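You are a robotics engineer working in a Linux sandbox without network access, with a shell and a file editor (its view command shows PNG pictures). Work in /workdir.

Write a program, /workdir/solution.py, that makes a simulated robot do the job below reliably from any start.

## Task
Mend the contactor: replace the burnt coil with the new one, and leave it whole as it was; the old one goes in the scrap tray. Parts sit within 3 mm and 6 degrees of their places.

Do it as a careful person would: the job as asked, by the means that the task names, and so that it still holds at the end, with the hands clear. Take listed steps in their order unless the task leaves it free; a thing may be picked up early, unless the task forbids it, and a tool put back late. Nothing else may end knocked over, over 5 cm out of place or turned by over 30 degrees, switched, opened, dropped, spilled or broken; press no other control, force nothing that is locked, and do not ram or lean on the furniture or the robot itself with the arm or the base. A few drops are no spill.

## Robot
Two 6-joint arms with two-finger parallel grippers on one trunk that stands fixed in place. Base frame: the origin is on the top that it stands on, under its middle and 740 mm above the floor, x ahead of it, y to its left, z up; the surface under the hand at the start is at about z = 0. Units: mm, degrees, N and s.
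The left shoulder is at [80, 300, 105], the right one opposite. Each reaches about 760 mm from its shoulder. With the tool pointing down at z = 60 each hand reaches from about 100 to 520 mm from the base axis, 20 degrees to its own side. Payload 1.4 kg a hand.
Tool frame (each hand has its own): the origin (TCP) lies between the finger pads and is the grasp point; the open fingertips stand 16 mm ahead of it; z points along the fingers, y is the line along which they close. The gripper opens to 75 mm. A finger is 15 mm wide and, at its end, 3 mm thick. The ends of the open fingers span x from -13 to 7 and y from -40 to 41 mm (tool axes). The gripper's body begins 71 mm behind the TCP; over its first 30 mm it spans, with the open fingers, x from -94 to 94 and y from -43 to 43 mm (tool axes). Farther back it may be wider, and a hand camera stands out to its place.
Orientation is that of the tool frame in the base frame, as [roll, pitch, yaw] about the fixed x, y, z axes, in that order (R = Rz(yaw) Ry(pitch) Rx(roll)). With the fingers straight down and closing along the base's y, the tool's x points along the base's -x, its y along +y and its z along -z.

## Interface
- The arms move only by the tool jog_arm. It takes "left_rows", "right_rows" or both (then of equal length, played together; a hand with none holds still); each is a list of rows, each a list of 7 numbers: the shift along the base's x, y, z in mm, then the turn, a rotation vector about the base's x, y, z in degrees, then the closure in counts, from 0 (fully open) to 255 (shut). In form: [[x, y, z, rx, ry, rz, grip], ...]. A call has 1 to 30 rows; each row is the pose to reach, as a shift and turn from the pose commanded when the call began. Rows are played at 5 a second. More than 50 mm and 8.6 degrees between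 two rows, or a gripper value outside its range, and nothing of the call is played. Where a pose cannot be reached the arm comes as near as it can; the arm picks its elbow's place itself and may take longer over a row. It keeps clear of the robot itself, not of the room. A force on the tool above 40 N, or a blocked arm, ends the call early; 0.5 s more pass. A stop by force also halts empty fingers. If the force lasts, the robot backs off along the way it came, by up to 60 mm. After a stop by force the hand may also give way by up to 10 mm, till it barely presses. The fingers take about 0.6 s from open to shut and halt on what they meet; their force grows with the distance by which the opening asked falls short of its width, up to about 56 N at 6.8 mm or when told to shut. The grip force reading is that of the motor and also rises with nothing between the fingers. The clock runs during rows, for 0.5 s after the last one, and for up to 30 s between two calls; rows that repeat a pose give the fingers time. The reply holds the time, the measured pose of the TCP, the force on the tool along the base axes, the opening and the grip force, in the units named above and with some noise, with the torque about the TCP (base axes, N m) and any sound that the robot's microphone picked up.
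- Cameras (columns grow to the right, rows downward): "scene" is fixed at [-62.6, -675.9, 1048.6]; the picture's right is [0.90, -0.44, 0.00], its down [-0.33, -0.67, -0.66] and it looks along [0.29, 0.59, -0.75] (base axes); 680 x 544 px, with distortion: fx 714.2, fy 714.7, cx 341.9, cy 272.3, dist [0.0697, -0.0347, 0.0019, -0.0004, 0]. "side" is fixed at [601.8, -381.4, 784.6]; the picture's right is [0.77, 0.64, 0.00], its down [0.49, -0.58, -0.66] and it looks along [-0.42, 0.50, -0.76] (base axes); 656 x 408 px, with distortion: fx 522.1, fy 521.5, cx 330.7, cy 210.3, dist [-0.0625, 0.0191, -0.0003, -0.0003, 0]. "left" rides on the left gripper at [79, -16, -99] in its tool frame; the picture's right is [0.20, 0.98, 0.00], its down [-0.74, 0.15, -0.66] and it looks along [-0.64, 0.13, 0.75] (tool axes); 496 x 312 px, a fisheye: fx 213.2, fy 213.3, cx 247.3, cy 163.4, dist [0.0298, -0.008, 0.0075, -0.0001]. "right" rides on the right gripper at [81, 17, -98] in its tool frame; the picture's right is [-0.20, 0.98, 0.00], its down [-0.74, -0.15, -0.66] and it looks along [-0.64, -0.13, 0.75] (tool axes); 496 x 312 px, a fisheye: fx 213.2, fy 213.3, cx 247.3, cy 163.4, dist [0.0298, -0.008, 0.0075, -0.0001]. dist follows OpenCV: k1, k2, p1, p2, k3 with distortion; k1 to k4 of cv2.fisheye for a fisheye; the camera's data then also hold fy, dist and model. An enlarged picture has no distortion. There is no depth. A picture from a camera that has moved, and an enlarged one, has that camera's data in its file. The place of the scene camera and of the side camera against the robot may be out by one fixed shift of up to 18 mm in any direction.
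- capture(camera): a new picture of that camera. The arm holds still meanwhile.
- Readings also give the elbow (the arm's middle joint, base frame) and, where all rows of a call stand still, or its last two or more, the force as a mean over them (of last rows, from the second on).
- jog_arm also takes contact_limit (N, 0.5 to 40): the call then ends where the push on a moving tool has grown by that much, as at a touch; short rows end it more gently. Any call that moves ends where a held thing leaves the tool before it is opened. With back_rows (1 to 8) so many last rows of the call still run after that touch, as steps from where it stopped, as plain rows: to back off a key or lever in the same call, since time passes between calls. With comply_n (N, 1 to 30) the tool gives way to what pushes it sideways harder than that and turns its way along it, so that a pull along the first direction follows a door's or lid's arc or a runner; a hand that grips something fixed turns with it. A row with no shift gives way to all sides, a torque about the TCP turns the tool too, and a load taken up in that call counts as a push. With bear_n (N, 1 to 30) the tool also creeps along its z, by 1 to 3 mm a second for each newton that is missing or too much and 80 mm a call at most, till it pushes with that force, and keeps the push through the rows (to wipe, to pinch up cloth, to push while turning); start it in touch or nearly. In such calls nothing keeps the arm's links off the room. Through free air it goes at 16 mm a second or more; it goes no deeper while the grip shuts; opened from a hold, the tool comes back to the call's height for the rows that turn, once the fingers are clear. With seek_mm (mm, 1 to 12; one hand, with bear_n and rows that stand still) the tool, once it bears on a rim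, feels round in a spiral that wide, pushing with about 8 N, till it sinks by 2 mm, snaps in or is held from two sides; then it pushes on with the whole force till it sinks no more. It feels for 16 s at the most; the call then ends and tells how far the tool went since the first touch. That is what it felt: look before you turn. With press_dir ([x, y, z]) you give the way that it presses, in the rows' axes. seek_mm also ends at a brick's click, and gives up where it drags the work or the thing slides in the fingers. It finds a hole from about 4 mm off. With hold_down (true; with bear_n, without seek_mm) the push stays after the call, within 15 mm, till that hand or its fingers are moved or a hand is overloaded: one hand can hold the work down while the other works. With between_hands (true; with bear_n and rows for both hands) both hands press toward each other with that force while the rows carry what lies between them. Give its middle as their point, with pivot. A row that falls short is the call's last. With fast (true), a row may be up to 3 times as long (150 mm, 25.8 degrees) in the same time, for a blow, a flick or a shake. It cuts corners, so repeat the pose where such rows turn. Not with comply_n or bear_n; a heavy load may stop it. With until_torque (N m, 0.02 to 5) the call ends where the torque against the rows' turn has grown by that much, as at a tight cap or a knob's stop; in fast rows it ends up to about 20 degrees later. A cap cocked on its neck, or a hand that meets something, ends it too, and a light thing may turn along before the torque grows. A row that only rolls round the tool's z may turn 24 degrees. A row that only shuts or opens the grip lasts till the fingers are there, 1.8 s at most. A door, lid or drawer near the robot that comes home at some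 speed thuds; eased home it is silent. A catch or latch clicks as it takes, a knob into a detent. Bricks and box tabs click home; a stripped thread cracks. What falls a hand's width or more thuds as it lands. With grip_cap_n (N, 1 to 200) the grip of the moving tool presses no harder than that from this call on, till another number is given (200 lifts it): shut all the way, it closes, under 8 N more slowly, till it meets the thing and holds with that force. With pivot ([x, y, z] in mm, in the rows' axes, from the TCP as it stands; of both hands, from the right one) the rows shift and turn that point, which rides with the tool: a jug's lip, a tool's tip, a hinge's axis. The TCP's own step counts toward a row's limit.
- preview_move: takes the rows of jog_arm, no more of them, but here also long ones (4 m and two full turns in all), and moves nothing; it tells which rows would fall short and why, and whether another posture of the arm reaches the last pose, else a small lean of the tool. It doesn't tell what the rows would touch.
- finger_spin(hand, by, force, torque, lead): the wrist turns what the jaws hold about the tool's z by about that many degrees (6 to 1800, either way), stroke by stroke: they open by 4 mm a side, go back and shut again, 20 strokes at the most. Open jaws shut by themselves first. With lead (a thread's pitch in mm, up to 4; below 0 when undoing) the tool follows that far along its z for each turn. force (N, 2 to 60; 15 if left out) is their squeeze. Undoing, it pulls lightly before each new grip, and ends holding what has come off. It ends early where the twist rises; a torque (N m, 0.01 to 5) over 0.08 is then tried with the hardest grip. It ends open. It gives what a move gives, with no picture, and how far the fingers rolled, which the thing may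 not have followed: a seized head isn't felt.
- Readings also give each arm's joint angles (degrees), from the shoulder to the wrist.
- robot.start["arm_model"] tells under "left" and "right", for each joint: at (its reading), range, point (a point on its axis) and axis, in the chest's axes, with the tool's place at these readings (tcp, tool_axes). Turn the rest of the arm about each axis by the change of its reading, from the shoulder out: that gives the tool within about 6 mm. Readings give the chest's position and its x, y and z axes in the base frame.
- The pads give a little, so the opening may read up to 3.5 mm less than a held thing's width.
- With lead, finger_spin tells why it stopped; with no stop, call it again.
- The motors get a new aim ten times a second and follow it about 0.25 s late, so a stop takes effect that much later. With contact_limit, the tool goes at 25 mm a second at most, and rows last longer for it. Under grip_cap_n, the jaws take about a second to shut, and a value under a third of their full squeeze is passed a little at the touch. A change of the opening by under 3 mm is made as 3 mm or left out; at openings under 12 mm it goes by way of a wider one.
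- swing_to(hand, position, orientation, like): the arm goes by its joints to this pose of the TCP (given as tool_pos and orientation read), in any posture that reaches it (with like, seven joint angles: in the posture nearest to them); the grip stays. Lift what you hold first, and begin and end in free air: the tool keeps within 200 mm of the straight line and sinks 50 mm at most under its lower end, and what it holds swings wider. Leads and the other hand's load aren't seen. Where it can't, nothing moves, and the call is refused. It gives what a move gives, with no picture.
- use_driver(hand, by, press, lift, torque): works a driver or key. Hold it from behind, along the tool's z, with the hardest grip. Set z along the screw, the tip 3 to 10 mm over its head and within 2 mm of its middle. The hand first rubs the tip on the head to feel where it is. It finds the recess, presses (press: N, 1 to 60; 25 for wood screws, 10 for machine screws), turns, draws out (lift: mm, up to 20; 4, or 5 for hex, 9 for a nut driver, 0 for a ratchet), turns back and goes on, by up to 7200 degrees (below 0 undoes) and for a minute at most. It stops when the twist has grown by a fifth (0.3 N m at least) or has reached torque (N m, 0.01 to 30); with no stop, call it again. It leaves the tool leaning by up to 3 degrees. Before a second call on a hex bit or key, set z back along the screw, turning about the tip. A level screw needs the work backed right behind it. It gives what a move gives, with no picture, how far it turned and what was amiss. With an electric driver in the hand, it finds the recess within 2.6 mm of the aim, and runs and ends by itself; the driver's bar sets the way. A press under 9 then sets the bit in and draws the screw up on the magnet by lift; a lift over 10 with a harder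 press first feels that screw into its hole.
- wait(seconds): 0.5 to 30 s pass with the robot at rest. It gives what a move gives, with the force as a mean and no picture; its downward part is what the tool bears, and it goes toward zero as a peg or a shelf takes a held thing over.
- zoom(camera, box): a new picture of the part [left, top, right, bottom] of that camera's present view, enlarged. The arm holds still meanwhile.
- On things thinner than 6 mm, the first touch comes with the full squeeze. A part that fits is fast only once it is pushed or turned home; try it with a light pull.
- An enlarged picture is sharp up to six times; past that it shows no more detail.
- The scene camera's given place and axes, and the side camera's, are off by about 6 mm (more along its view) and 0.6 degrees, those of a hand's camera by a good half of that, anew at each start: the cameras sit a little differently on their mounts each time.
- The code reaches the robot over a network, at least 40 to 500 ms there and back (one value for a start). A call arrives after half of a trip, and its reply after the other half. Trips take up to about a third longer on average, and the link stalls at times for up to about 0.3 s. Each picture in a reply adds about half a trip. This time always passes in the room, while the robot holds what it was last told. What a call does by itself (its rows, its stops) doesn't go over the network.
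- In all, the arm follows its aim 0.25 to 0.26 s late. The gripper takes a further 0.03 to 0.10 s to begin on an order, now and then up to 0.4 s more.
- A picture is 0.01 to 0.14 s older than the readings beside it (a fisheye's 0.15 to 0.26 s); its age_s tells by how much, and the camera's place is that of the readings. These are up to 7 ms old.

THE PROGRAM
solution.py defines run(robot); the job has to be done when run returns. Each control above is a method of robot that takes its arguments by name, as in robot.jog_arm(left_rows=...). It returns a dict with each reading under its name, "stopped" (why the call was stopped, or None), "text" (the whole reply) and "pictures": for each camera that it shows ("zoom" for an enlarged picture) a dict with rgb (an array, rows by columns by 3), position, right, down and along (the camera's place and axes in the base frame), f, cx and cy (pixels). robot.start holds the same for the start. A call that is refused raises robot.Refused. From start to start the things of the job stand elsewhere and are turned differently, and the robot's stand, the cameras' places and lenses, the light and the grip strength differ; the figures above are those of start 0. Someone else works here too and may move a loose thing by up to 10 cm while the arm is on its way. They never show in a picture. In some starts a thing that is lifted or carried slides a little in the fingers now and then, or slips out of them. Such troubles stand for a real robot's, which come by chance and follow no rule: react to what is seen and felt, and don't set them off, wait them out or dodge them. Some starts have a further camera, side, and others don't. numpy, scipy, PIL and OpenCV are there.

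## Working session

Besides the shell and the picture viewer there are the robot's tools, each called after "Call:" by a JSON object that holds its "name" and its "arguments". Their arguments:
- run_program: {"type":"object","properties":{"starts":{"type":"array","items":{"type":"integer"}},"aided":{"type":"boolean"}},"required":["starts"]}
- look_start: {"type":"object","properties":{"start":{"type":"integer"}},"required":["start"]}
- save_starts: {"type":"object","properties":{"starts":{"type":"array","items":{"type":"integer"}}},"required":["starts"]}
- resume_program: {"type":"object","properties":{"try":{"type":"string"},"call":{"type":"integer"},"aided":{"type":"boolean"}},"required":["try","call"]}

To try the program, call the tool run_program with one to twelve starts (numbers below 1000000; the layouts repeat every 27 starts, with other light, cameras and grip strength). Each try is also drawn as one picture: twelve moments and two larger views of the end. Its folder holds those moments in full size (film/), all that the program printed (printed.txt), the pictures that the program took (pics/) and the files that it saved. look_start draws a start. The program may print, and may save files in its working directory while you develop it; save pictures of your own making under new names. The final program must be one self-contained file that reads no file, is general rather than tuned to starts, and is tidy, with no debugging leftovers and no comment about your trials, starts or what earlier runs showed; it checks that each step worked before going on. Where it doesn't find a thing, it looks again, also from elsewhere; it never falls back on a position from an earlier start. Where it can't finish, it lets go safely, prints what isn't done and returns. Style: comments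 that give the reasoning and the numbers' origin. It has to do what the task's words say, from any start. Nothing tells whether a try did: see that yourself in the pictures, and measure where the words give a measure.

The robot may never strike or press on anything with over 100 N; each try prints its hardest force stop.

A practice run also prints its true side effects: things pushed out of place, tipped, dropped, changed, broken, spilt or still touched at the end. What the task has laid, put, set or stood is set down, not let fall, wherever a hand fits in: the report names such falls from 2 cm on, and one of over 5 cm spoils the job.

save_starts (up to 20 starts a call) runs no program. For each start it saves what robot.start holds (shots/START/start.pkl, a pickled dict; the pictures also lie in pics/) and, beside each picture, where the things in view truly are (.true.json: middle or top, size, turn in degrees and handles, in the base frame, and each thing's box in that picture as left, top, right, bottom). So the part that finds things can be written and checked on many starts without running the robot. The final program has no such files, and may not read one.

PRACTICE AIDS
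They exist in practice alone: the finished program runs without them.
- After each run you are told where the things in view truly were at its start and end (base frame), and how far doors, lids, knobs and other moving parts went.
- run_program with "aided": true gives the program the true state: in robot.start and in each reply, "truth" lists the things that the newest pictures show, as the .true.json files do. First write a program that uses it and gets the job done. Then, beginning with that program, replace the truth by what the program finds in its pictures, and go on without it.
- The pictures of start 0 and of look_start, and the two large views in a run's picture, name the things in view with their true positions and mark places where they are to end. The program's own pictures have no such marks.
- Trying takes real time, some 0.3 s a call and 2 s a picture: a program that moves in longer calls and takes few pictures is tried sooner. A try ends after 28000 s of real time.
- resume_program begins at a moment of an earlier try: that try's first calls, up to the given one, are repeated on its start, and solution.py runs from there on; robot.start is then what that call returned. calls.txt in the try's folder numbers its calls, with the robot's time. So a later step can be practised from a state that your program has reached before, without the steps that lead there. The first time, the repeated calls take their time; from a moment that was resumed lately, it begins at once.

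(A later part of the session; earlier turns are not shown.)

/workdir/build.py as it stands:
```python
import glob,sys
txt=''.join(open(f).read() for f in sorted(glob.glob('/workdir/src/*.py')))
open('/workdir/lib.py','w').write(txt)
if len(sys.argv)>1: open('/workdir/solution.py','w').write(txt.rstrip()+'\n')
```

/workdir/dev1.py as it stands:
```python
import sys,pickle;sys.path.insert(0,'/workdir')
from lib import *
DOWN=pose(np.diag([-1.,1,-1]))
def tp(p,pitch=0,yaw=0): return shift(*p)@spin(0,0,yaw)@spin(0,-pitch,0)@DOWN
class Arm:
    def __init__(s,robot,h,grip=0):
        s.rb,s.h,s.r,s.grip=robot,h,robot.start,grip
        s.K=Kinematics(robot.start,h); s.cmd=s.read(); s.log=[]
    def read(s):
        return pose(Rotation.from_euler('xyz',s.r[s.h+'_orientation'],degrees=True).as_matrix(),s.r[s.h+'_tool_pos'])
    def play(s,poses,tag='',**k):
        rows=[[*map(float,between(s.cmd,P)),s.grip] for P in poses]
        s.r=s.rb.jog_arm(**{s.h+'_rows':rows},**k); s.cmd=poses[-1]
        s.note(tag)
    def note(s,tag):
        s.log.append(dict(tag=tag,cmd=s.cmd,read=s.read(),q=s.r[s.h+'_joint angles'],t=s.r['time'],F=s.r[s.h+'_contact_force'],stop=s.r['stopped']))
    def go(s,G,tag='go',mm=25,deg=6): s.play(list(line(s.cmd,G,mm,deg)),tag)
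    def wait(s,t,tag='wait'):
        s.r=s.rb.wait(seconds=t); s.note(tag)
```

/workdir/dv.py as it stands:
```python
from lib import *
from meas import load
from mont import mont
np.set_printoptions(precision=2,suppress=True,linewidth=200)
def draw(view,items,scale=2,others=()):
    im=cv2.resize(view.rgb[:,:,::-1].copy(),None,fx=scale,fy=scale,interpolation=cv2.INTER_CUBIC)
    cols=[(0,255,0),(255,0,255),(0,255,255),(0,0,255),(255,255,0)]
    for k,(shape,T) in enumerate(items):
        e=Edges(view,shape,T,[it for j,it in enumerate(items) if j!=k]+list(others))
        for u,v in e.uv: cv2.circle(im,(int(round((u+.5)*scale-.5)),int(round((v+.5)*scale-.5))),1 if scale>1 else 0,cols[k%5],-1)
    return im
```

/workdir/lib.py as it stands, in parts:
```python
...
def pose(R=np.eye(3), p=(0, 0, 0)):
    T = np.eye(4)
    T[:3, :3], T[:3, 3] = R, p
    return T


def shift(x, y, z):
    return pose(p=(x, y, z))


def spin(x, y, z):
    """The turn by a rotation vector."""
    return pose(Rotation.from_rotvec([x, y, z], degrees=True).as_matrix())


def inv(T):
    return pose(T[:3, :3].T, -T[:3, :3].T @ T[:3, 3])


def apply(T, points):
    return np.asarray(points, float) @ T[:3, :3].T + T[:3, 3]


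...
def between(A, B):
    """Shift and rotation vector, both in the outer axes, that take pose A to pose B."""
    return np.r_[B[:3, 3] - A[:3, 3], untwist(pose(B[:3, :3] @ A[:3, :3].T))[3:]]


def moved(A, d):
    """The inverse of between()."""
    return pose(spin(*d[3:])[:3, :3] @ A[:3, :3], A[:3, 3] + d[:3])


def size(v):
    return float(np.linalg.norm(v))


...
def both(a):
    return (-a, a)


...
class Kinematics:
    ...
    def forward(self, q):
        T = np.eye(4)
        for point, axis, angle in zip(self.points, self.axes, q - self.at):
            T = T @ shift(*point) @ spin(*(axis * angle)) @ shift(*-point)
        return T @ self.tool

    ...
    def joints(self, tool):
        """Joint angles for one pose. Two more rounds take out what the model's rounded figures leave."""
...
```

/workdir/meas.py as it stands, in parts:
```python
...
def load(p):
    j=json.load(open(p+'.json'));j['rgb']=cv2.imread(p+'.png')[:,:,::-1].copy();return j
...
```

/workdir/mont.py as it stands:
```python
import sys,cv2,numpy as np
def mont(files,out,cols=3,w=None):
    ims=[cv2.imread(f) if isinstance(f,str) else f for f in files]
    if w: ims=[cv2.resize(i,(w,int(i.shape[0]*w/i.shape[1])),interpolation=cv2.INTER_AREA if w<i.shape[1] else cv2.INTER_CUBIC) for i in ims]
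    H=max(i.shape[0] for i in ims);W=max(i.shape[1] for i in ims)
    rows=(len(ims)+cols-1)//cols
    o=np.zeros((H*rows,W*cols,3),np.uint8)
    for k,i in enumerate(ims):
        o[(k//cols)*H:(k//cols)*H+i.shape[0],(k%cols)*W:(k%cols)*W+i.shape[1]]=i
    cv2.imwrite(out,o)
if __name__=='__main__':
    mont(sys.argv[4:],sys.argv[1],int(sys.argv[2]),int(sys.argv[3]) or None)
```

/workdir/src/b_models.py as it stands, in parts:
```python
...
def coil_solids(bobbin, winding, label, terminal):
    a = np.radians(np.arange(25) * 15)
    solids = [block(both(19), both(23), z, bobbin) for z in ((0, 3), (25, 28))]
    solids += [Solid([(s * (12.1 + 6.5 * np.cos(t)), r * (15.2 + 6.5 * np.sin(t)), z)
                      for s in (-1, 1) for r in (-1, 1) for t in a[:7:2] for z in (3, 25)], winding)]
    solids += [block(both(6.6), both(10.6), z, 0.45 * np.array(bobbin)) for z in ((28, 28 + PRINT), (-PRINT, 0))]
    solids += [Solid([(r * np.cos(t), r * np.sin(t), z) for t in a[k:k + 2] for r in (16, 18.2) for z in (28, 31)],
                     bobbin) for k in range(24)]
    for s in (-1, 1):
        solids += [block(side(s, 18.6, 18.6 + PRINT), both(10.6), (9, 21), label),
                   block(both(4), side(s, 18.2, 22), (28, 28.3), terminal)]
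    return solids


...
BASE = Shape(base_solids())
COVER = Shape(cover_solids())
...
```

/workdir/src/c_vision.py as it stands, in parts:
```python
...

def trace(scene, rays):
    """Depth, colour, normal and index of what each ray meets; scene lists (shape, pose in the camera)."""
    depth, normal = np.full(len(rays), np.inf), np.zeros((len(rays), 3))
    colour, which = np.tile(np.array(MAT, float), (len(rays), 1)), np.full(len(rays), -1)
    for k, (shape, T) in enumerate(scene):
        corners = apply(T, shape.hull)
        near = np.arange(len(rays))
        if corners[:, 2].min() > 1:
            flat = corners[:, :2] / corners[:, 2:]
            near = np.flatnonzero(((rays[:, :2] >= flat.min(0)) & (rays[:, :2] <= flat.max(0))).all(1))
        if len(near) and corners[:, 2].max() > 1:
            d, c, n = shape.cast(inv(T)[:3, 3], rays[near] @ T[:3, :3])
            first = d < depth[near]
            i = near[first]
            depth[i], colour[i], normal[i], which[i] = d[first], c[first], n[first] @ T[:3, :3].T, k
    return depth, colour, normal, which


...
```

View /workdir/v/a.png

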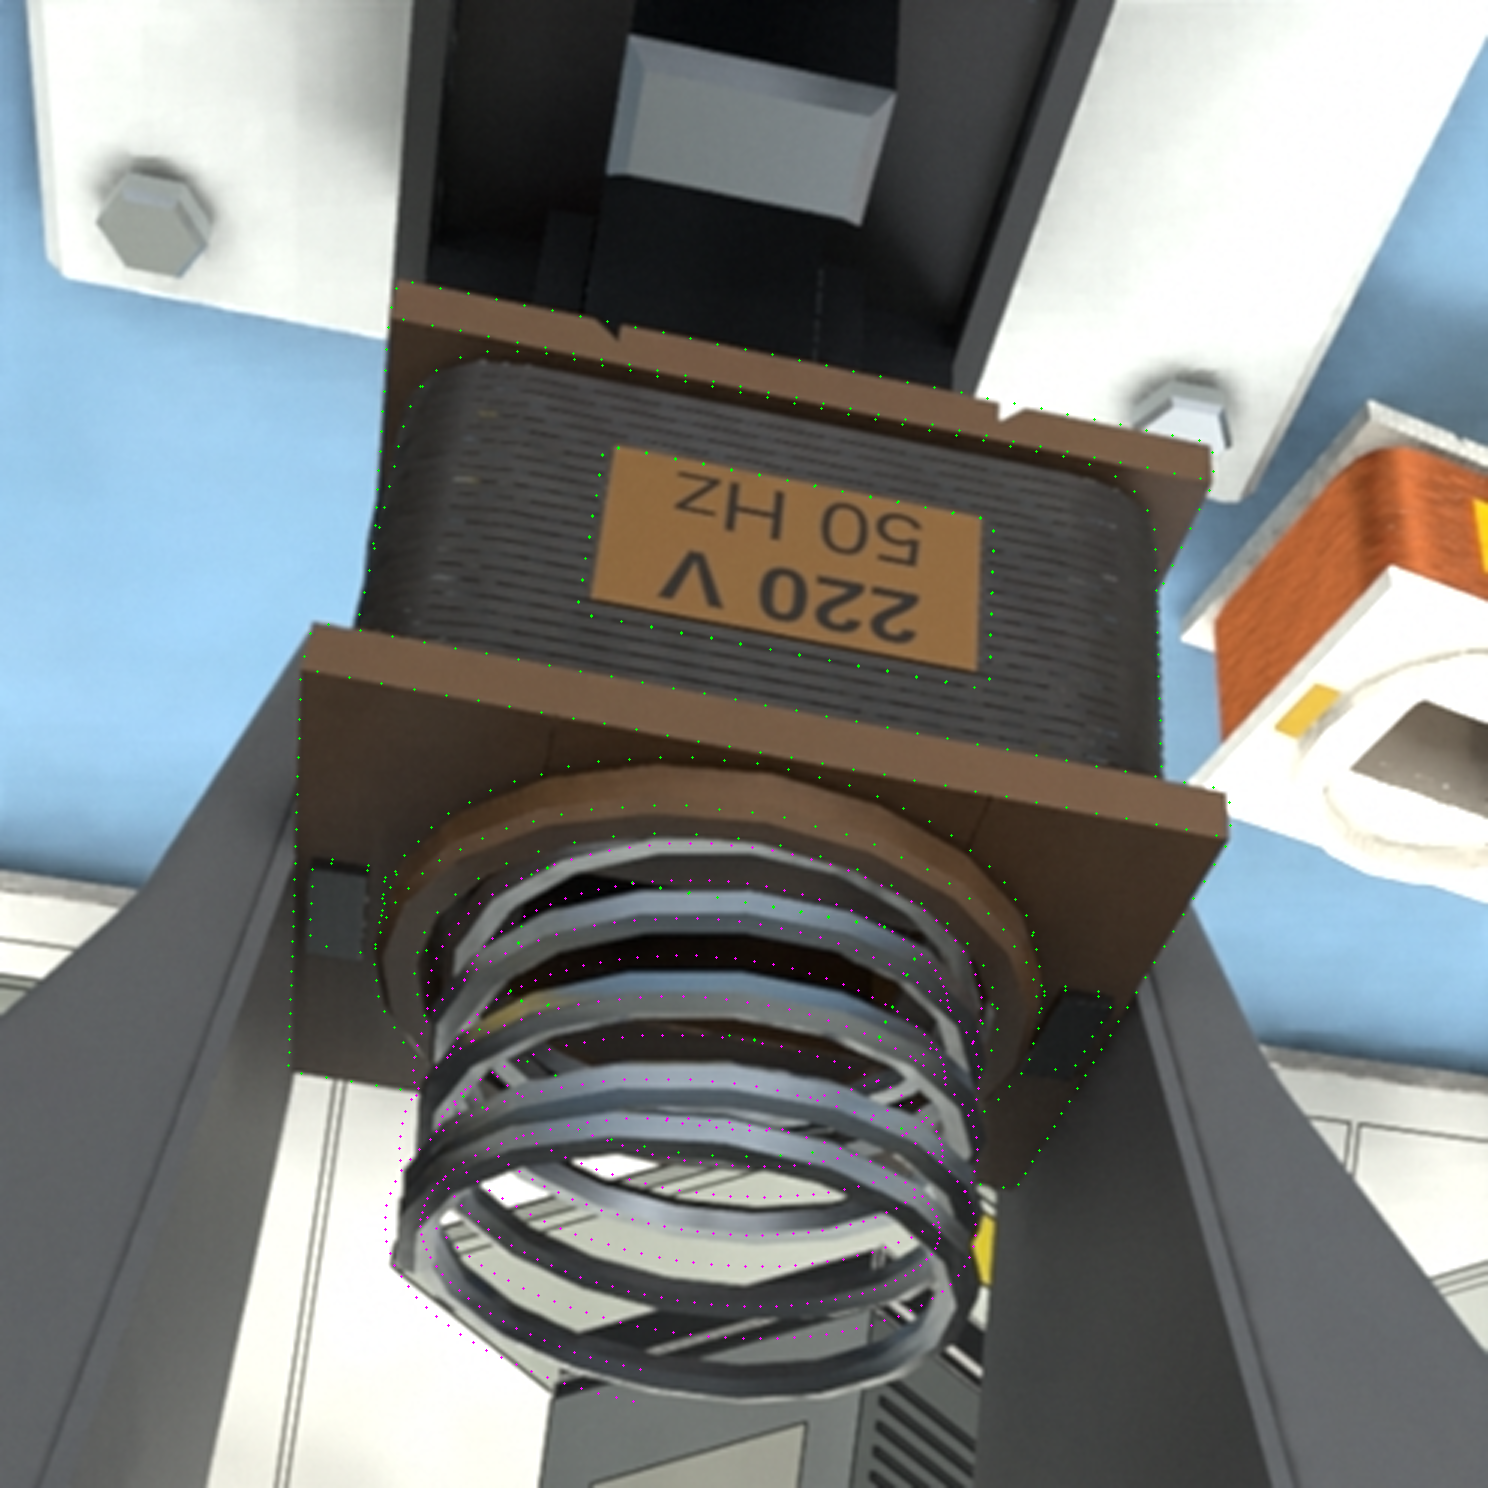

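```bash
cd /workdir && cat >> dv.py <<'EOF'
def plot(panels,out='v/p.png',W=1100,H=150,grid=None):
    ims=[]
    for P in panels:
        im=np.full((H,W,3),255,np.uint8);allv=np.concatenate([np.asarray(p,float) for p in P]);lo,hi=np.nanmin(allv),np.nanmax(allv);hi+=1e-6
        for k,p in enumerate(P):
            pts=np.c_[np.linspace(50,W-5,len(p)),H-8-(np.array(p)-lo)/(hi-lo)*(H-16)]
            pts=pts[~np.isnan(pts).any(1)].astype(np.int32)
            c=[(200,0,0),(0,0,220),(0,150,0),(0,0,0)][k%4]
            cv2.polylines(im,[pts],False,c,1,cv2.LINE_AA)
            for q in pts: cv2.circle(im,tuple(map(int,q)),1,c,-1)
        cv2.putText(im,f'{hi:.2f}',(0,12),0,.4,(0,0,0));cv2.putText(im,f'{lo:.2f}',(0,H-4),0,.4,(0,0,0));im[-1]=128
        ims.append(im)
    cv2.imwrite(out,np.vstack(ims))
EOF
cat > t10.py <<'EOF'
from dv import *
import pickle,sys
L=pickle.load(open(sys.argv[1]+'/log.pkl','rb'));S=pickle.load(open('shots/0/start.pkl','rb'));K=Kinematics(S,'left')
qc=np.array([K.joints(l['cmd']) for l in L]);qr=np.array([K.joints(l['read']) for l in L]);qq=np.array([np.delete(l['q'],2) for l in L])
plot([[qc[1:,j],qr[1:,j]] for j in range(6)])
for l in L[:4]: print(l['tag'],between(l['cmd'],l['read']))
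print((qq-qr).mean(0),(qq-qr).std(0))
EOF
python3 t10.py runs/008_start0
```

```text
start [0. 0. 0. 0. 0. 0.]
go [ 0.   -1.4   1.2  -0.38  0.6  -0.43]
wait [-0.3  -1.6   1.   -0.37  0.7  -0.43]
wait [-0.4  -1.6   0.9  -0.37  0.7  -0.43]
[-0.04 -0.03  0.06 -0.03 -0.01 -0.05] [0.04 0.05 0.05 0.05 0.04 0.05]
```

View /workdir/v/p.png

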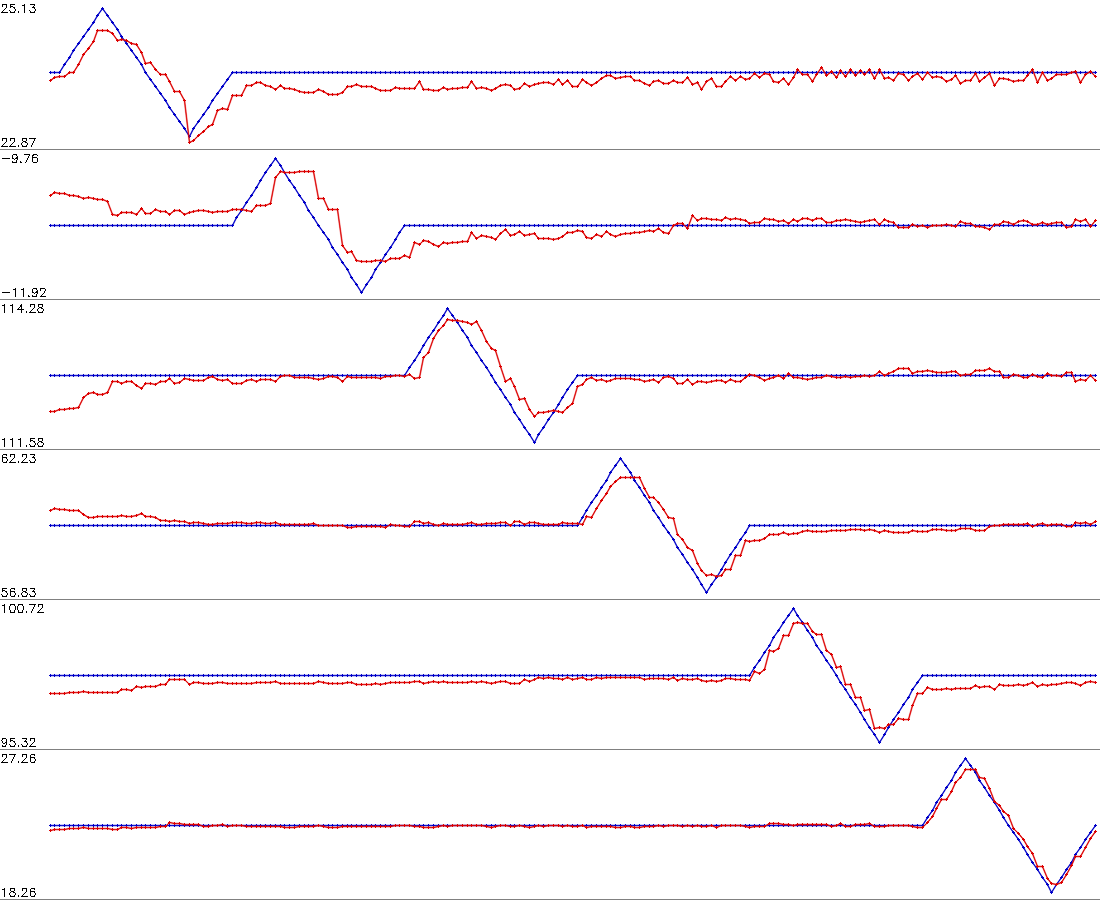

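```bash
cd /workdir && cat > solution.py <<'EOF'
import sys;sys.path.insert(0,'/workdir')
from dev1 import *
BAND=np.array([.35,.5,.4,.7,.6,.6])
def run(robot):
  rng=np.random.default_rng(1);logs={}
  for h,s in(('left',1),('right',-1)):
    a=Arm(robot,h)
    a.go(tp((280,s*295,160),20))
    for k in range(15):
        G=tp((270+rng.uniform(-30,30),s*(200+rng.uniform(-60,40)),170+rng.uniform(-10,20)),25+rng.uniform(-4,4),rng.uniform(-10,10))
        a.go(G,'go')
        q=a.K.joints(G);m=k%3
        if m==0: amp=[x*(-1)**i for i,x in enumerate(np.linspace(2.6,.6,12))]
        if m==1: amp=[x*(-1)**i for i,x in enumerate(np.linspace(1.9,.6,8)) for _ in(0,1)]
        if m<2:
            a.play([a.K.forward(q+x*BAND) for x in amp]+[G],f'd{m}')
        else:
            for it in range(3):
                e=q-a.K.joints(a.read())
                lead=np.sign(e)*BAND*(np.abs(e)>.07)*.9
                a.play([a.K.forward(q+lead)]*3+[G],f'p{it}')
        a.wait(1.5,f'w{m}')
    a.go(tp((280,s*295,160),20),'x')
    logs[h]=a.log
  pickle.dump(logs,open('log.pkl','wb'))
EOF
cat > t11.py <<'EOF'
from dv import *
import pickle,sys,collections
S=pickle.load(open('shots/0/start.pkl','rb'))
for d in sys.argv[1:]:
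  for h,L in pickle.load(open(d+'/log.pkl','rb')).items():
    K=Kinematics(S,h);D=collections.defaultdict(list)
    for l in L: D[l['tag']].append(np.r_[between(l['cmd'],l['read'])[:3],K.joints(l['read'])-K.joints(l['cmd'])])
    print(d,h)
    for t,v in sorted(D.items()):
        if t!='x': print(' ',t,np.mean(v,0),np.std(v,0))
EOF
```

```text
(no output)
```

Call:
{"name": "run_program", "arguments": {"starts": [0,3]}}

```text
start 0: the program ran to its end; ended at 220 s after 114 calls; force stops 0; side effects: none; picture: runs/009_start0/film.png
truly, at the start (base frame, mm): new coil middle [371.0, 173.0, 16.0], turned 78.0 degrees; contactor cover middle [300.0, 80.0, 69.0], turned -90.0 degrees; scrap tray top [285.0, -127.0, 3.0], turned -109.0 degrees; scrap tray middle [285.0, -127.0, 18.0], turned -109.0 degrees; leaflet middle [567.0, 107.0, 133.0], turned -88.0 degrees; green coil middle [150.0, -380.0, 25.0], turned 9.0 degrees
truly, at the end (base frame, mm): new coil middle [371.0, 173.0, 16.0], turned 78.0 degrees; contactor cover middle [300.0, 80.0, 69.0], turned -90.0 degrees; scrap tray top [285.0, -127.0, 3.0], turned -109.0 degrees; green coil middle [150.0, -380.0, 25.0], turned 9.0 degrees; scrap tray middle [285.0, -127.0, 18.0], turned -109.0 degrees; leaflet middle [567.0, 107.0, 133.0], turned -88.0 degrees

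start 3: the program ran to its end; ended at 216 s after 114 calls; force stops 0; side effects: none; picture: runs/009_start3/film.png
truly, at the start (base frame, mm): new coil middle [272.0, 251.0, 16.0], turned 92.0 degrees; contactor cover middle [300.0, -20.0, 69.0], turned -90.0 degrees; scrap tray top [250.0, -314.0, 3.0], turned -107.0 degrees; scrap tray middle [250.0, -314.0, 18.0], turned -107.0 degrees; leaflet middle [551.0, 82.0, 133.0], turned -88.0 degrees; green coil middle [150.0, -480.0, 25.0], turned 9.0 degrees
truly, at the end (base frame, mm): new coil middle [272.0, 251.0, 16.0], turned 92.0 degrees; contactor cover middle [300.0, -20.0, 69.0], turned -90.0 degrees; scrap tray top [250.0, -314.0, 3.0], turned -107.0 degrees; scrap tray middle [250.0, -314.0, 18.0], turned -107.0 degrees; green coil middle [150.0, -480.0, 25.0], turned 9.0 degrees; leaflet middle [551.0, 82.0, 133.0], turned -88.0 degrees
```

```bash
cd /workdir && python3 t11.py runs/009_*
```

```text
runs/009_start0 left
  d0 [-0.54  0.19 -0.4  -0.02 -0.02  0.07  0.07 -0.07 -0.03] [0.52 0.29 0.36 0.08 0.16 0.13 0.09 0.1  0.17]
  d1 [-0.39 -0.08 -0.02  0.03 -0.06  0.03  0.03 -0.07 -0.04] [0.54 0.46 0.76 0.2  0.12 0.17 0.11 0.23 0.12]
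  go [-0.5   0.05 -0.37 -0.08 -0.08  0.12 -0.02 -0.25 -0.11] [2.47 1.95 2.55 0.37 0.37 0.72 0.5  0.53 0.55]
  p0 [-1.    0.31 -0.45 -0.   -0.05  0.08  0.18 -0.05  0.06] [0.27 0.57 1.5  0.15 0.13 0.36 0.22 0.09 0.12]
  p1 [-0.4  -0.19 -0.59  0.09  0.07  0.05  0.06  0.01  0.04] [0.7  0.8  1.26 0.11 0.09 0.19 0.21 0.21 0.24]
  p2 [-0.42  0.17 -0.15 -0.04 -0.06  0.06  0.06 -0.06  0.01] [0.86 0.32 0.69 0.13 0.06 0.14 0.19 0.13 0.16]
  w0 [-0.6   0.15 -0.4   0.   -0.02  0.07  0.07 -0.07 -0.01] [0.5  0.29 0.32 0.08 0.16 0.13 0.08 0.1  0.17]
  w1 [-0.37 -0.04 -0.    0.   -0.08  0.04  0.02 -0.1  -0.06] [0.57 0.51 0.72 0.16 0.14 0.18 0.12 0.16 0.09]
  w2 [-0.4   0.19 -0.17 -0.05 -0.06  0.06  0.05 -0.06  0.01] [0.87 0.28 0.67 0.13 0.06 0.14 0.2  0.13 0.15]
runs/009_start0 right
  d0 [ 0.22  0.03 -0.67 -0.03  0.15  0.03 -0.02 -0.05 -0.11] [0.3  0.68 0.37 0.13 0.2  0.12 0.13 0.14 0.16]
  d1 [-0.18  0.2  -0.41  0.07  0.1  -0.    0.04  0.01 -0.02] [0.36 0.54 0.11 0.16 0.16 0.14 0.18 0.14 0.11]
  go [-0.39  0.22 -0.7   0.11  0.01  0.15 -0.04  0.01 -0.01] [1.71 1.83 1.38 0.4  0.43 0.54 0.41 0.34 0.42]
  p0 [-0.1   0.69  0.04  0.14  0.06 -0.06  0.02 -0.02  0.15] [0.57 0.65 0.97 0.13 0.09 0.15 0.13 0.05 0.13]
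  p1 [ 0.22  0.53  0.16  0.04 -0.01 -0.01 -0.1  -0.03  0.1 ] [0.36 0.51 0.36 0.11 0.06 0.11 0.18 0.05 0.08]
  p2 [-0.12 -0.03 -0.16 -0.    0.03  0.01  0.02 -0.03 -0.04] [0.16 0.2  0.83 0.06 0.13 0.11 0.07 0.04 0.07]
  w0 [ 0.28 -0.01 -0.65 -0.05  0.15  0.02 -0.03 -0.06 -0.13] [0.28 0.74 0.38 0.14 0.19 0.13 0.16 0.12 0.18]
  w1 [-0.06  0.12 -0.39  0.04  0.11 -0.01  0.04  0.01 -0.03] [0.4  0.5  0.13 0.16 0.16 0.15 0.18 0.14 0.11]
  w2 [-0.08 -0.05 -0.18  0.    0.04  0.    0.03 -0.01 -0.04] [0.18 0.21 0.82 0.06 0.14 0.09 0.07 0.05 0.09]
runs/009_start3 left
  d0 [-0.26 -0.15 -0.72  0.07  0.12  0.04  0.05  0.05  0.1 ] [0.82 0.62 0.74 0.12 0.13 0.2  0.08 0.1  0.1 ]
  d1 [-0.07 -0.26 -0.26  0.06  0.07 -0.    0.01 -0.01 -0.09] [0.58 0.23 0.54 0.07 0.08 0.16 0.11 0.06 0.07]
  go [-0.44  0.14 -0.63 -0.02 -0.03  0.14 -0.03 -0.1  -0.1 ] [1.76 1.9  2.09 0.37 0.47 0.68 0.48 0.36 0.44]
  p0 [-0.8   0.17 -0.85  0.11  0.13  0.05  0.2   0.08  0.07] [0.62 0.63 1.44 0.12 0.14 0.32 0.26 0.17 0.16]
  p1 [-0.   -0.13 -0.27  0.01  0.05  0.01 -0.02 -0.05 -0.09] [0.6  0.66 0.96 0.14 0.15 0.19 0.18 0.06 0.08]
  p2 [-0.08  0.07 -0.35 -0.04  0.04  0.03  0.   -0.05 -0.07] [0.42 0.42 0.78 0.15 0.06 0.12 0.05 0.13 0.08]
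  w0 [-0.22 -0.11 -0.68  0.05  0.11  0.03  0.05  0.03  0.09] [0.8  0.53 0.7  0.11 0.14 0.2  0.09 0.12 0.1 ]
  w1 [-0.05 -0.2  -0.26  0.05  0.04  0.02 -0.01 -0.01 -0.1 ] [0.48 0.15 0.53 0.08 0.1  0.16 0.1  0.08 0.06]
  w2 [-0.08  0.11 -0.39 -0.05  0.04  0.05 -0.01 -0.06 -0.08] [0.42 0.37 0.71 0.15 0.07 0.11 0.05 0.15 0.1 ]
runs/009_start3 right
  d0 [-0.02  0.55 -0.15  0.16  0.12 -0.07  0.06  0.09  0.16] [0.64 0.45 0.86 0.14 0.05 0.2  0.1  0.14 0.17]
  d1 [ 0.04 -0.04 -0.69 -0.    0.12  0.04 -0.    0.02  0.  ] [0.77 0.56 0.56 0.11 0.08 0.15 0.16 0.11 0.13]
  go [ 0.08 -0.13 -0.62 -0.07  0.12  0.04 -0.01 -0.1  -0.14] [1.65 1.55 1.23 0.34 0.48 0.56 0.32 0.37 0.43]
  p0 [ 0.42  0.25  0.02 -0.05  0.05 -0.03 -0.08 -0.08  0.02] [0.85 0.66 1.   0.08 0.12 0.18 0.25 0.22 0.18]
  p1 [-0.14 -0.05 -0.84  0.02  0.11  0.08  0.01  0.04  0.05] [0.51 0.36 0.6  0.11 0.11 0.06 0.2  0.18 0.19]
  p2 [-0.16  0.35 -0.32  0.08  0.02  0.05 -0.03 -0.01  0.08] [0.53 0.36 0.42 0.04 0.09 0.05 0.15 0.08 0.06]
  w0 [-0.    0.39 -0.15  0.1   0.1  -0.05  0.05  0.05  0.12] [0.63 0.35 0.82 0.09 0.06 0.19 0.1  0.1  0.17]
  w1 [ 0.06 -0.04 -0.69 -0.    0.12  0.04  0.    0.03  0.02] [0.75 0.54 0.51 0.09 0.08 0.13 0.16 0.12 0.13]
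  w2 [-0.14  0.37 -0.28  0.07  0.02  0.04 -0.03 -0.04  0.06] [0.56 0.35 0.38 0.05 0.09 0.05 0.16 0.06 0.05]
```

```bash
cd /workdir && python3 - <<'EOF'
from dv import *
import pickle,json
for k in range(20):
    S=pickle.load(open(f'shots/{k}/start.pkl','rb'))
    th={}
    for c in ('scene','side','left','right'):
        try:
            for t in json.load(open(f'shots/{k}/pics/000_{c}.true.json'))['things']:
                if 'centre' in t: th[t['name']]=t
        except Exception as e: pass
    p=S['pictures']['left']
    print(k,S['chest position'],S['arm_model']['left']['point'][0],p['rgb'].shape,p['f'],p.get('fy'),p['cx'],p['cy'],p['dist'],[(n[:3],*[int(x) for x in t['centre'][:2]],int(t['yaw'])) for n,t in sorted(th.items())])
print({k:v for k,v in p.items() if k!='rgb'})
S=pickle.load(open(f'shots/0/start.pkl','rb'));K=Kinematics(S,'left')
DOWN=pose(np.diag([-1.,1,-1]))
def tp(p,pitch=0,yaw=0): return shift(*p)@spin(0,0,yaw)@spin(0,-pitch,0)@DOWN
for x,y,z,pi,yw in [(200,250,160,0,-25),(200,250,190,0,-25),(200,250,190,10,-25),(220,270,170,0,-25),(180,200,170,0,-30),(180,200,150,-10,-30),(250,300,170,0,0),(150,150,170,5,-50)]:
    print((x,y,z,pi,yw),K.joints(tp((x,y,z),pi,yw)))
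print(K.points,K.axes,K.at)
EOF
```

```text
0 [-0.0, 0.2, 104.9] [60.0, 300.0, -40.9] (312, 496, 3) 213.2 213.3 247.3 163.4 [ 0.03 -0.01  0.01 -0.  ] [('con', 300, 80, -90), ('gre', 150, -380, 9), ('lea', 567, 107, -88), ('new', 371, 173, 78), ('scr', 285, -127, -109)]
1 [0.0, -0.1, 104.9] [60.0, 300.0, -40.9] (312, 496, 3) 213.2 213.3 247.3 163.4 [ 0.03 -0.01  0.01 -0.  ] [('con', 250, -20, -90), ('gre', 100, -480, 9), ('lea', 485, -103, -88), ('new', 133, -31, 52), ('scr', 269, -176, -88)]
2 [-0.1, 0.2, 104.9] [60.0, 300.0, -40.9] (312, 496, 3) 213.2 213.3 247.3 163.4 [ 0.03 -0.01  0.01 -0.  ] [('con', 350, 80, -90), ('gre', 200, -380, 9), ('lea', 603, 7, -90), ('new', 449, 88, 144), ('scr', 263, -184, -90)]
3 [-0.2, -0.2, 104.9] [60.0, 300.0, -40.9] (312, 496, 3) 213.2 213.3 247.3 163.4 [ 0.03 -0.01  0.01 -0.  ] [('con', 300, -20, -90), ('gre', 150, -480, 9), ('lea', 551, 82, -88), ('new', 272, 251, 92), ('scr', 250, -314, -107)]
4 [-0.1, -0.1, 105.1] [60.0, 300.0, -40.9] (312, 496, 3) 213.2 213.3 247.3 163.4 [ 0.03 -0.01  0.01 -0.  ] [('con', 300, -70, -90), ('gre', 150, -530, 9), ('lea', 504, 12, -99), ('new', 250, 79, -160), ('scr', 468, -320, -100)]
5 [-0.0, 0.1, 105.0] [60.0, 300.0, -40.9] (312, 496, 3) 213.2 213.3 247.3 163.4 [ 0.03 -0.01  0.01 -0.  ] [('con', 350, 30, -90), ('gre', 200, -430, 9), ('lea', 620, 111, -92), ('new', 454, -113, 166), ('scr', 273, -230, -124)]
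6 [-0.0, -0.1, 104.9] [60.0, 300.0, -40.9] (312, 496, 3) 213.2 213.3 247.3 163.4 [ 0.03 -0.01  0.01 -0.  ] [('con', 350, -20, -90), ('gre', 200, -480, 9), ('lea', 622, 51, -89), ('new', 397, 81, 137), ('scr', 464, -309, -48)]
7 [-0.0, -0.0, 104.9] [60.0, 300.0, -40.9] (312, 496, 3) 213.2 213.3 247.3 163.4 [ 0.03 -0.01  0.01 -0.  ] [('con', 350, 30, -90), ('gre', 200, -430, 9), ('lea', 598, 86, -94), ('new', 330, 143, -21), ('scr', 377, -206, -105)]
8 [0.1, -0.1, 105.0] [60.0, 300.0, -40.9] (312, 496, 3) 213.2 213.3 247.3 163.4 [ 0.03 -0.01  0.01 -0.  ] [('con', 250, 30, -90), ('gre', 100, -430, 9), ('lea', 486, 91, -86), ('new', 215, 145, 87), ('scr', 346, -267, -77)]
9 [0.0, -0.2, 104.9] [60.0, 300.0, -40.9] (312, 496, 3) 213.2 213.3 247.3 163.4 [ 0.03 -0.01  0.01 -0.  ] [('con', 250, -20, -90), ('gre', 100, -480, 9), ('lea', 516, 13, -87), ('new', 206, 229, 37), ('scr', 304, -253, -83)]
10 [-0.1, -0.1, 104.9] [60.0, 300.0, -40.9] (312, 496, 3) 213.2 213.3 247.3 163.4 [ 0.03 -0.01  0.01 -0.  ] [('con', 350, 130, -90), ('gre', 200, -330, 9), ('lea', 598, 149, -84), ('new', 200, 164, 39), ('scr', 312, -106, -123)]
11 [-0.1, -0.2, 104.9] [60.0, 300.0, -40.9] (312, 496, 3) 213.2 213.3 247.3 163.4 [ 0.03 -0.01  0.01 -0.  ] [('con', 300, -20, -90), ('gre', 150, -480, 9), ('lea', 563, 49, -95), ('new', 270, 220, 146), ('scr', 358, -297, -118)]
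12 [-0.2, -0.2, 105.0] [60.0, 300.0, -40.9] (312, 496, 3) 213.2 213.3 247.3 163.4 [ 0.03 -0.01  0.01 -0.  ] [('con', 300, -20, -90), ('gre', 150, -480, 9), ('lea', 541, -9, -92), ('new', 324, 111, 159), ('scr', 243, -325, -105)]
13 [0.0, 0.0, 105.1] [60.0, 300.0, -40.9] (312, 496, 3) 213.2 213.3 247.3 163.4 [ 0.03 -0.01  0.01 -0.  ] [('con', 350, 80, -90), ('gre', 200, -380, 9), ('lea', 615, 168, -91), ('new', 437, 80, 6), ('scr', 298, -142, -67)]
14 [-0.1, -0.1, 105.0] [60.0, 300.0, -40.9] (312, 496, 3) 213.2 213.3 247.3 163.4 [ 0.03 -0.01  0.01 -0.  ] [('con', 350, 30, -90), ('gre', 200, -430, 9), ('lea', 584, 129, -104), ('new', 324, 183, -94), ('scr', 279, -242, -80)]
15 [0.1, 0.0, 105.0] [60.0, 300.0, -40.9] (312, 496, 3) 213.2 213.3 247.3 163.4 [ 0.03 -0.01  0.01 -0.  ] [('con', 350, -70, -90), ('gre', 200, -530, 9), ('lea', 589, -162, -86), ('new', 273, 35, 122), ('scr', 317, -212, -88)]
16 [-0.1, -0.1, 105.1] [60.0, 300.0, -40.9] (312, 496, 3) 213.2 213.3 247.3 163.4 [ 0.03 -0.01  0.01 -0.  ] [('con', 350, -20, -90), ('gre', 200, -480, 9), ('lea', 540, 108, -85), ('new', 357, 138, -105), ('scr', 464, -321, -126)]
17 [0.0, 0.1, 104.9] [60.0, 300.0, -40.9] (312, 496, 3) 213.2 213.3 247.3 163.4 [ 0.03 -0.01  0.01 -0.  ] [('con', 350, -20, -90), ('gre', 200, -480, 9), ('lea', 532, 43, -93), ('new', 322, 100, 112), ('scr', 311, -299, -69)]
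18 [-0.1, 0.0, 105.0] [60.0, 300.0, -40.9] (312, 496, 3) 213.2 213.3 247.3 163.4 [ 0.03 -0.01  0.01 -0.  ] [('con', 350, -20, -90), ('gre', 200, -480, 9), ('lea', 606, -134, -92), ('new', 369, 79, -155), ('scr', 312, -243, -56)]
19 [0.1, 0.1, 105.1] [60.0, 300.0, -40.9] (312, 496, 3) 213.2 213.3 247.3 163.4 [ 0.03 -0.01  0.01 -0.  ] [('con', 300, 80, -90), ('gre', 150, -380, 9), ('lea', 526, 46, -91), ('new', 221, 170, -17), ('scr', 339, -93, -74)]
{'position': array([318.1, 280.2, 216.2]), 'right': array([-0.2 ,  0.98, -0.  ]), 'down': array([0.76, 0.16, 0.63]), 'along': array([ 0.62,  0.13, -0.77]), 'f': 213.2, 'cx': 247.3, 'cy': 163.4, 'fy': 213.3, 'dist': array([ 0.03, -0.01,  0.01, -0.  ]), 'model': 'fisheye', 'age_s': 0.204}
(200, 250, 160, 0, -25) [ 20.93 -16.74 110.78  85.96  90.    -4.07]
(200, 250, 190, 0, -25) [ 20.93 -15.27 102.75  92.52  90.    -4.07]
(200, 250, 190, 10, -25) [ 20.19 -23.71 107.14  86.62  89.17  -4.73]
(220, 270, 170, 0, -25) [ 13.72 -13.52 106.15  87.38  90.   -11.28]
(180, 200, 170, 0, -30) [ 37.7  -14.78 107.08  87.71  90.     7.7 ]
(180, 200, 150, -10, -30) [ 36.75  -6.82 107.86  88.9   88.83   6.65]
(250, 300, 170, 0, 0) [  0.05  -7.49 101.29  86.21  90.     0.05]
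(150, 150, 170, 5, -50) [ 57.77 -15.1  106.63  83.52  90.68   7.75]
[[ 60.   300.2   64.  ]
 [ 80.   300.   104.9 ]
 [192.5  299.1  343.7 ]
 [444.6  297.   352.9 ]
 [442.79 297.04 278.99]
 [441.9  296.7  243.7 ]] [[ 0.    0.   -1.  ]
 [ 0.01  1.    0.  ]
 [ 0.01  1.    0.  ]
 [ 0.01  1.    0.  ]
 [ 1.   -0.01 -0.02]
 [ 0.03  0.01  1.  ]] [ 0.47 25.24 76.44 79.76 89.44  0.69]
```

```bash
cd /workdir && cat > src/d_kinematics.py <<'EOF'
# ----------------------------------------------------------------------------------------------
# An arm: a turntable, three parallel joints and a two-joint wrist, so it can be solved in closed form.
# ----------------------------------------------------------------------------------------------

def signed_angle(a, b, axis):
    """The turn about the axis that takes a towards b (radians); any of them may be an array of vectors."""
    along = (a * axis).sum(-1) * (b * axis).sum(-1)
    return np.arctan2((np.cross(a, b) * axis).sum(-1), (a * b).sum(-1) - along)


def rotations(axis, angle):
    return Rotation.from_rotvec(axis * angle[:, None]).as_matrix()


class Kinematics:
    """Joint angles and tool poses in the base frame; one of them or an array at a time."""

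    def __init__(self, start, name):
        model, chest = start["arm_model"][name], np.array(start["chest position"])
        real = np.linalg.norm(model["axis"], axis=1) > 0.5  # one of the seven listed joints is a blank
        self.at, self.limits = np.array(model["at"])[real], np.array(model["range"])[real]
        self.points, axes = np.array(model["point"])[real] + chest, np.array(model["axis"])[real]
        self.axes = axes / np.linalg.norm(axes, axis=1)[:, None]
        self.tool = pose(Rotation.from_matrix(np.array(model["tool_axes"]).T).as_matrix(), model["tcp"] + chest)
        # The last two axes meet in the wrist's middle, which lies in the arm's upright plane.
        self.wrist = self.points[5] + self.axes[5] * (self.axes[5] @ (self.points[4] - self.points[5]))
        self.points[4] = self.wrist
        self.normal = self.axes[1]
        self.outward = np.cross(self.normal, (0, 0, 1))

    def links(self, q):
        """How each of the six links has moved from where the model lists it."""
        T, moves = np.eye(4), []
        for point, axis, angle in zip(self.points, self.axes, np.radians(np.atleast_2d(q) - self.at).T):
            step = np.tile(np.eye(4), (len(angle), 1, 1))
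            step[:, :3, :3] = rotations(axis, angle)
            step[:, :3, 3] = point - step[:, :3, :3] @ point
            T = T @ step
            moves.append(T)
        return moves

    def forward(self, q):
        return (self.links(q)[-1] @ self.tool).reshape(np.shape(q)[:-1] + (4, 4))

    def joints(self, tools):
        """Joint angles, nan where too far. Two more rounds take out what the model's rounded figures leave."""
        aims = wanted = np.reshape(tools, (-1, 4, 4))
        for _ in range(2):
            q = self.solve(aims)
            near = ~np.isnan(q).any(1)
            aims = aims.copy()
            if near.any():
                aims[near] = aims[near] @ np.linalg.inv(self.forward(q[near])) @ wanted[near]
        return self.solve(aims).reshape(np.shape(tools)[:-2] + (6,))

    def solve(self, tools):
        up, foot = np.array([0.0, 0, 1]), self.points[0]
        R = tools[:, :3, :3] @ self.tool[:3, :3].T
        wrist = tools[:, :3, 3] + R @ (self.wrist - self.tool[:3, 3])
        swing = signed_angle(self.wrist - foot, wrist - foot, up)
        back = rotations(up, -swing)
        R, level = back @ R, np.einsum("nij,nj->ni", back, wrist - foot) + foot
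        roll_axis = R @ self.axes[5]
        tip = signed_angle(self.axes[5], roll_axis, self.normal)
        tipped = rotations(self.normal, tip)
        yaw_axis = tipped @ self.axes[4]
        yaw = signed_angle(tipped @ self.axes[5], roll_axis, yaw_axis)
        roll = signed_angle(rotations(yaw_axis, yaw) @ tipped @ self.axes[4], R @ self.axes[4], roll_axis)

        def flat(v):
            """In the arm's plane, as a complex number whose angle grows with the parallel joints."""
            return v @ self.outward - 1j * v[..., 2]
        upper, fore = flat(self.points[2] - self.points[1]), flat(self.points[3] - self.points[2])
        reach = flat(level - tipped @ (self.wrist - self.points[3]) - self.points[1])
        with np.errstate(invalid="ignore"):
            bend = np.arccos((abs(reach) ** 2 - abs(upper) ** 2 - abs(fore) ** 2) / (2 * abs(upper) * abs(fore)))
            elbow = bend - np.angle(fore / upper)
            shoulder = np.angle(reach / (upper + fore * np.exp(1j * elbow)))
        return self.at + np.degrees(np.c_[swing * self.axes[0, 2], shoulder, elbow, tip - shoulder - elbow, yaw, roll])


EOF
python3 - <<'EOF'
import re
s=open('/workdir/src/c_vision.py').read()
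s=s.replace('''def trace(scene, rays):''','''class WideView(View):
    """A hand camera's whole picture, through its fisheye lens."""

    def __init__(self, picture):
        super().__init__(picture)
        self.dist = picture["dist"]

    def pixels(self, X):
        r = np.linalg.norm(X[..., :2], axis=-1, keepdims=True) + 1e-9
        angle = np.minimum(np.arctan2(r, X[..., 2:]), 1.5)
        return X[..., :2] / r * angle * np.polyval([*self.dist[::-1], 1], angle ** 2) * self.f + self.centre


def trace(scene, rays):''')
open('/workdir/src/c_vision.py','w').write(s)
s=open('/workdir/src/b_models.py').read()
s=s.replace("both(10.6), (9, 21), label","both(10), (9, 20), label")
open('/workdir/src/b_models.py','w').write(s)
EOF
python3 build.py
cat >> dev1.py <<'EOF'
import json
def truth(k):
    th={}
    for c in ('scene','side','left','right'):
        try:
            for t in json.load(open(f'/workdir/shots/{k}/pics/000_{c}.true.json'))['things']:
                if 'centre' in t: th[t['name']]=t
        except Exception: pass
    return th
def which(robot):
    p=robot.start['pictures']['scene']['position']
    return min(range(20),key=lambda k:size(pickle.load(open(f'/workdir/shots/{k}/start.pkl','rb'))['pictures']['scene']['position']-p))
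def zoom(a,X,pad=8):
    S=a.rb.start;w=WideView(S['pictures'][a.h])
    T0=pose(Rotation.from_euler('xyz',S[a.h+'_orientation'],degrees=True).as_matrix(),S[a.h+'_tool_pos'])
    uv=w.pixels(apply(inv(a.read()@inv(T0)@w.T),X))
    lo=np.clip(uv.min(0)-pad,0,[470,290]);hi=np.clip(uv.max(0)+pad,lo+20,[496,312])
    return a.rb.zoom(camera=a.h,box=[*map(int,lo),*map(int,hi)])['pictures']['zoom']
EOF
cat > solution.py <<'EOF'
import sys;sys.path.insert(0,'/workdir')
from dev1 import *
def run(robot):
  rng=np.random.default_rng(1);out=[]
  k=which(robot);c=np.array(truth(k)['contactor cover']['centre'])*[1,1,0]
  A={h:Arm(robot,h) for h in('left','right')}
  for h,s in(('left',1),('right',-1)):
    a=A[h]
    a.go(tp((230,s*270,165),0,-25*s))
    out.append((h,'wide',a.read(),robot.capture(camera=h)['pictures'][h]))
    out.append((h,'fingers',a.read(),robot.zoom(camera=h,box=[140,100,350,230])['pictures']['zoom']))
  for h,s in(('left',1),('right',-1)):
    a=A[h];n=0
    a.go(tp((230,s*270,190),15,-25*s))
    while n<22:
        if n%2==0:
            G=tp(c+[rng.uniform(-110,10),s*rng.uniform(-40,200),rng.uniform(160,210)],rng.uniform(10,40),-s*rng.uniform(-10,50))
        else:
            G=moved(a.cmd,rng.normal(size=6)*[4,4,4,1,1,1])
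        q=a.K.joints(G)
        if not((q>a.K.limits[:,0]+3)&(q<a.K.limits[:,1]-3)).all() or size(G[:2,3])<170: continue
        X=apply(inv(G@shift(79,0,-99)),[c])[0]
        if X@[-.64,0,.75]<.85*size(X): continue
        q0=a.K.joints(a.cmd);m=int(np.abs(q-q0).max()/3)+1
        if m>28: continue
        P=a.K.forward(np.linspace(q0,q,m+1)[1:])
        if P[:,2,3].min()<150: continue
        a.play(list(P));n+=1
        out.append((h,'plate',a.read(),zoom(a,np.vstack([BASE.hull,COVER.hull+[0,0,24]])+c,12)))
    a.go(tp((230,s*270,190),15,-25*s))
  pickle.dump((k,out),open('log.pkl','wb'))
EOF
```

```text
(no output)
```

Call:
{"name": "run_program", "arguments": {"starts": [0,3,6]}}

```text
start 0: the program ran to its end; ended at 106 s after 98 calls; force stops 0; side effects: none; picture: runs/010_start0/film.png
truly, at the start (base frame, mm): new coil middle [371.0, 173.0, 16.0], turned 78.0 degrees; contactor cover middle [300.0, 80.0, 69.0], turned -90.0 degrees; scrap tray top [285.0, -127.0, 3.0], turned -109.0 degrees; scrap tray middle [285.0, -127.0, 18.0], turned -109.0 degrees; leaflet middle [567.0, 107.0, 133.0], turned -88.0 degrees; green coil middle [150.0, -380.0, 25.0], turned 9.0 degrees
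truly, at the end (base frame, mm): new coil middle [371.0, 173.0, 16.0], turned 78.0 degrees; contactor cover middle [300.0, 80.0, 69.0], turned -90.0 degrees; scrap tray top [285.0, -127.0, 3.0], turned -109.0 degrees; green coil middle [150.0, -380.0, 25.0], turned 9.0 degrees; scrap tray middle [285.0, -127.0, 18.0], turned -109.0 degrees; leaflet middle [567.0, 107.0, 133.0], turned -88.0 degrees

start 3: the program ran to its end; ended at 93 s after 98 calls; force stops 0; side effects: none; picture: runs/010_start3/film.png
truly, at the start (base frame, mm): new coil middle [272.0, 251.0, 16.0], turned 92.0 degrees; contactor cover middle [300.0, -20.0, 69.0], turned -90.0 degrees; scrap tray top [250.0, -314.0, 3.0], turned -107.0 degrees; scrap tray middle [250.0, -314.0, 18.0], turned -107.0 degrees; leaflet middle [551.0, 82.0, 133.0], turned -88.0 degrees; green coil middle [150.0, -480.0, 25.0], turned 9.0 degrees
truly, at the end (base frame, mm): new coil middle [272.0, 251.0, 16.0], turned 92.0 degrees; contactor cover middle [300.0, -20.0, 69.0], turned -90.0 degrees; scrap tray top [250.0, -314.0, 3.0], turned -107.0 degrees; scrap tray middle [250.0, -314.0, 18.0], turned -107.0 degrees; green coil middle [150.0, -480.0, 25.0], turned 9.0 degrees; leaflet middle [551.0, 82.0, 133.0], turned -88.0 degrees

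start 6: the program ran to its end; ended at 108 s after 98 calls; force stops 0; side effects: none; picture: runs/010_start6/film.png
truly, at the start (base frame, mm): new coil middle [397.0, 81.0, 16.0], turned 137.0 degrees; contactor cover middle [350.0, -20.0, 69.0], turned -90.0 degrees; scrap tray top [464.0, -309.0, 3.0], turned -48.0 degrees; scrap tray middle [464.0, -309.0, 18.0], turned -48.0 degrees; green coil middle [200.0, -480.0, 25.0], turned 9.0 degrees; leaflet middle [622.0, 51.0, 133.0], turned -89.0 degrees
truly, at the end (base frame, mm): new coil middle [397.0, 81.0, 16.0], turned 137.0 degrees; contactor cover middle [350.0, -20.0, 69.0], turned -90.0 degrees; scrap tray top [464.0, -309.0, 3.0], turned -48.0 degrees; green coil middle [200.0, -480.0, 25.0], turned 9.0 degrees; scrap tray middle [464.0, -309.0, 18.0], turned -48.0 degrees
```

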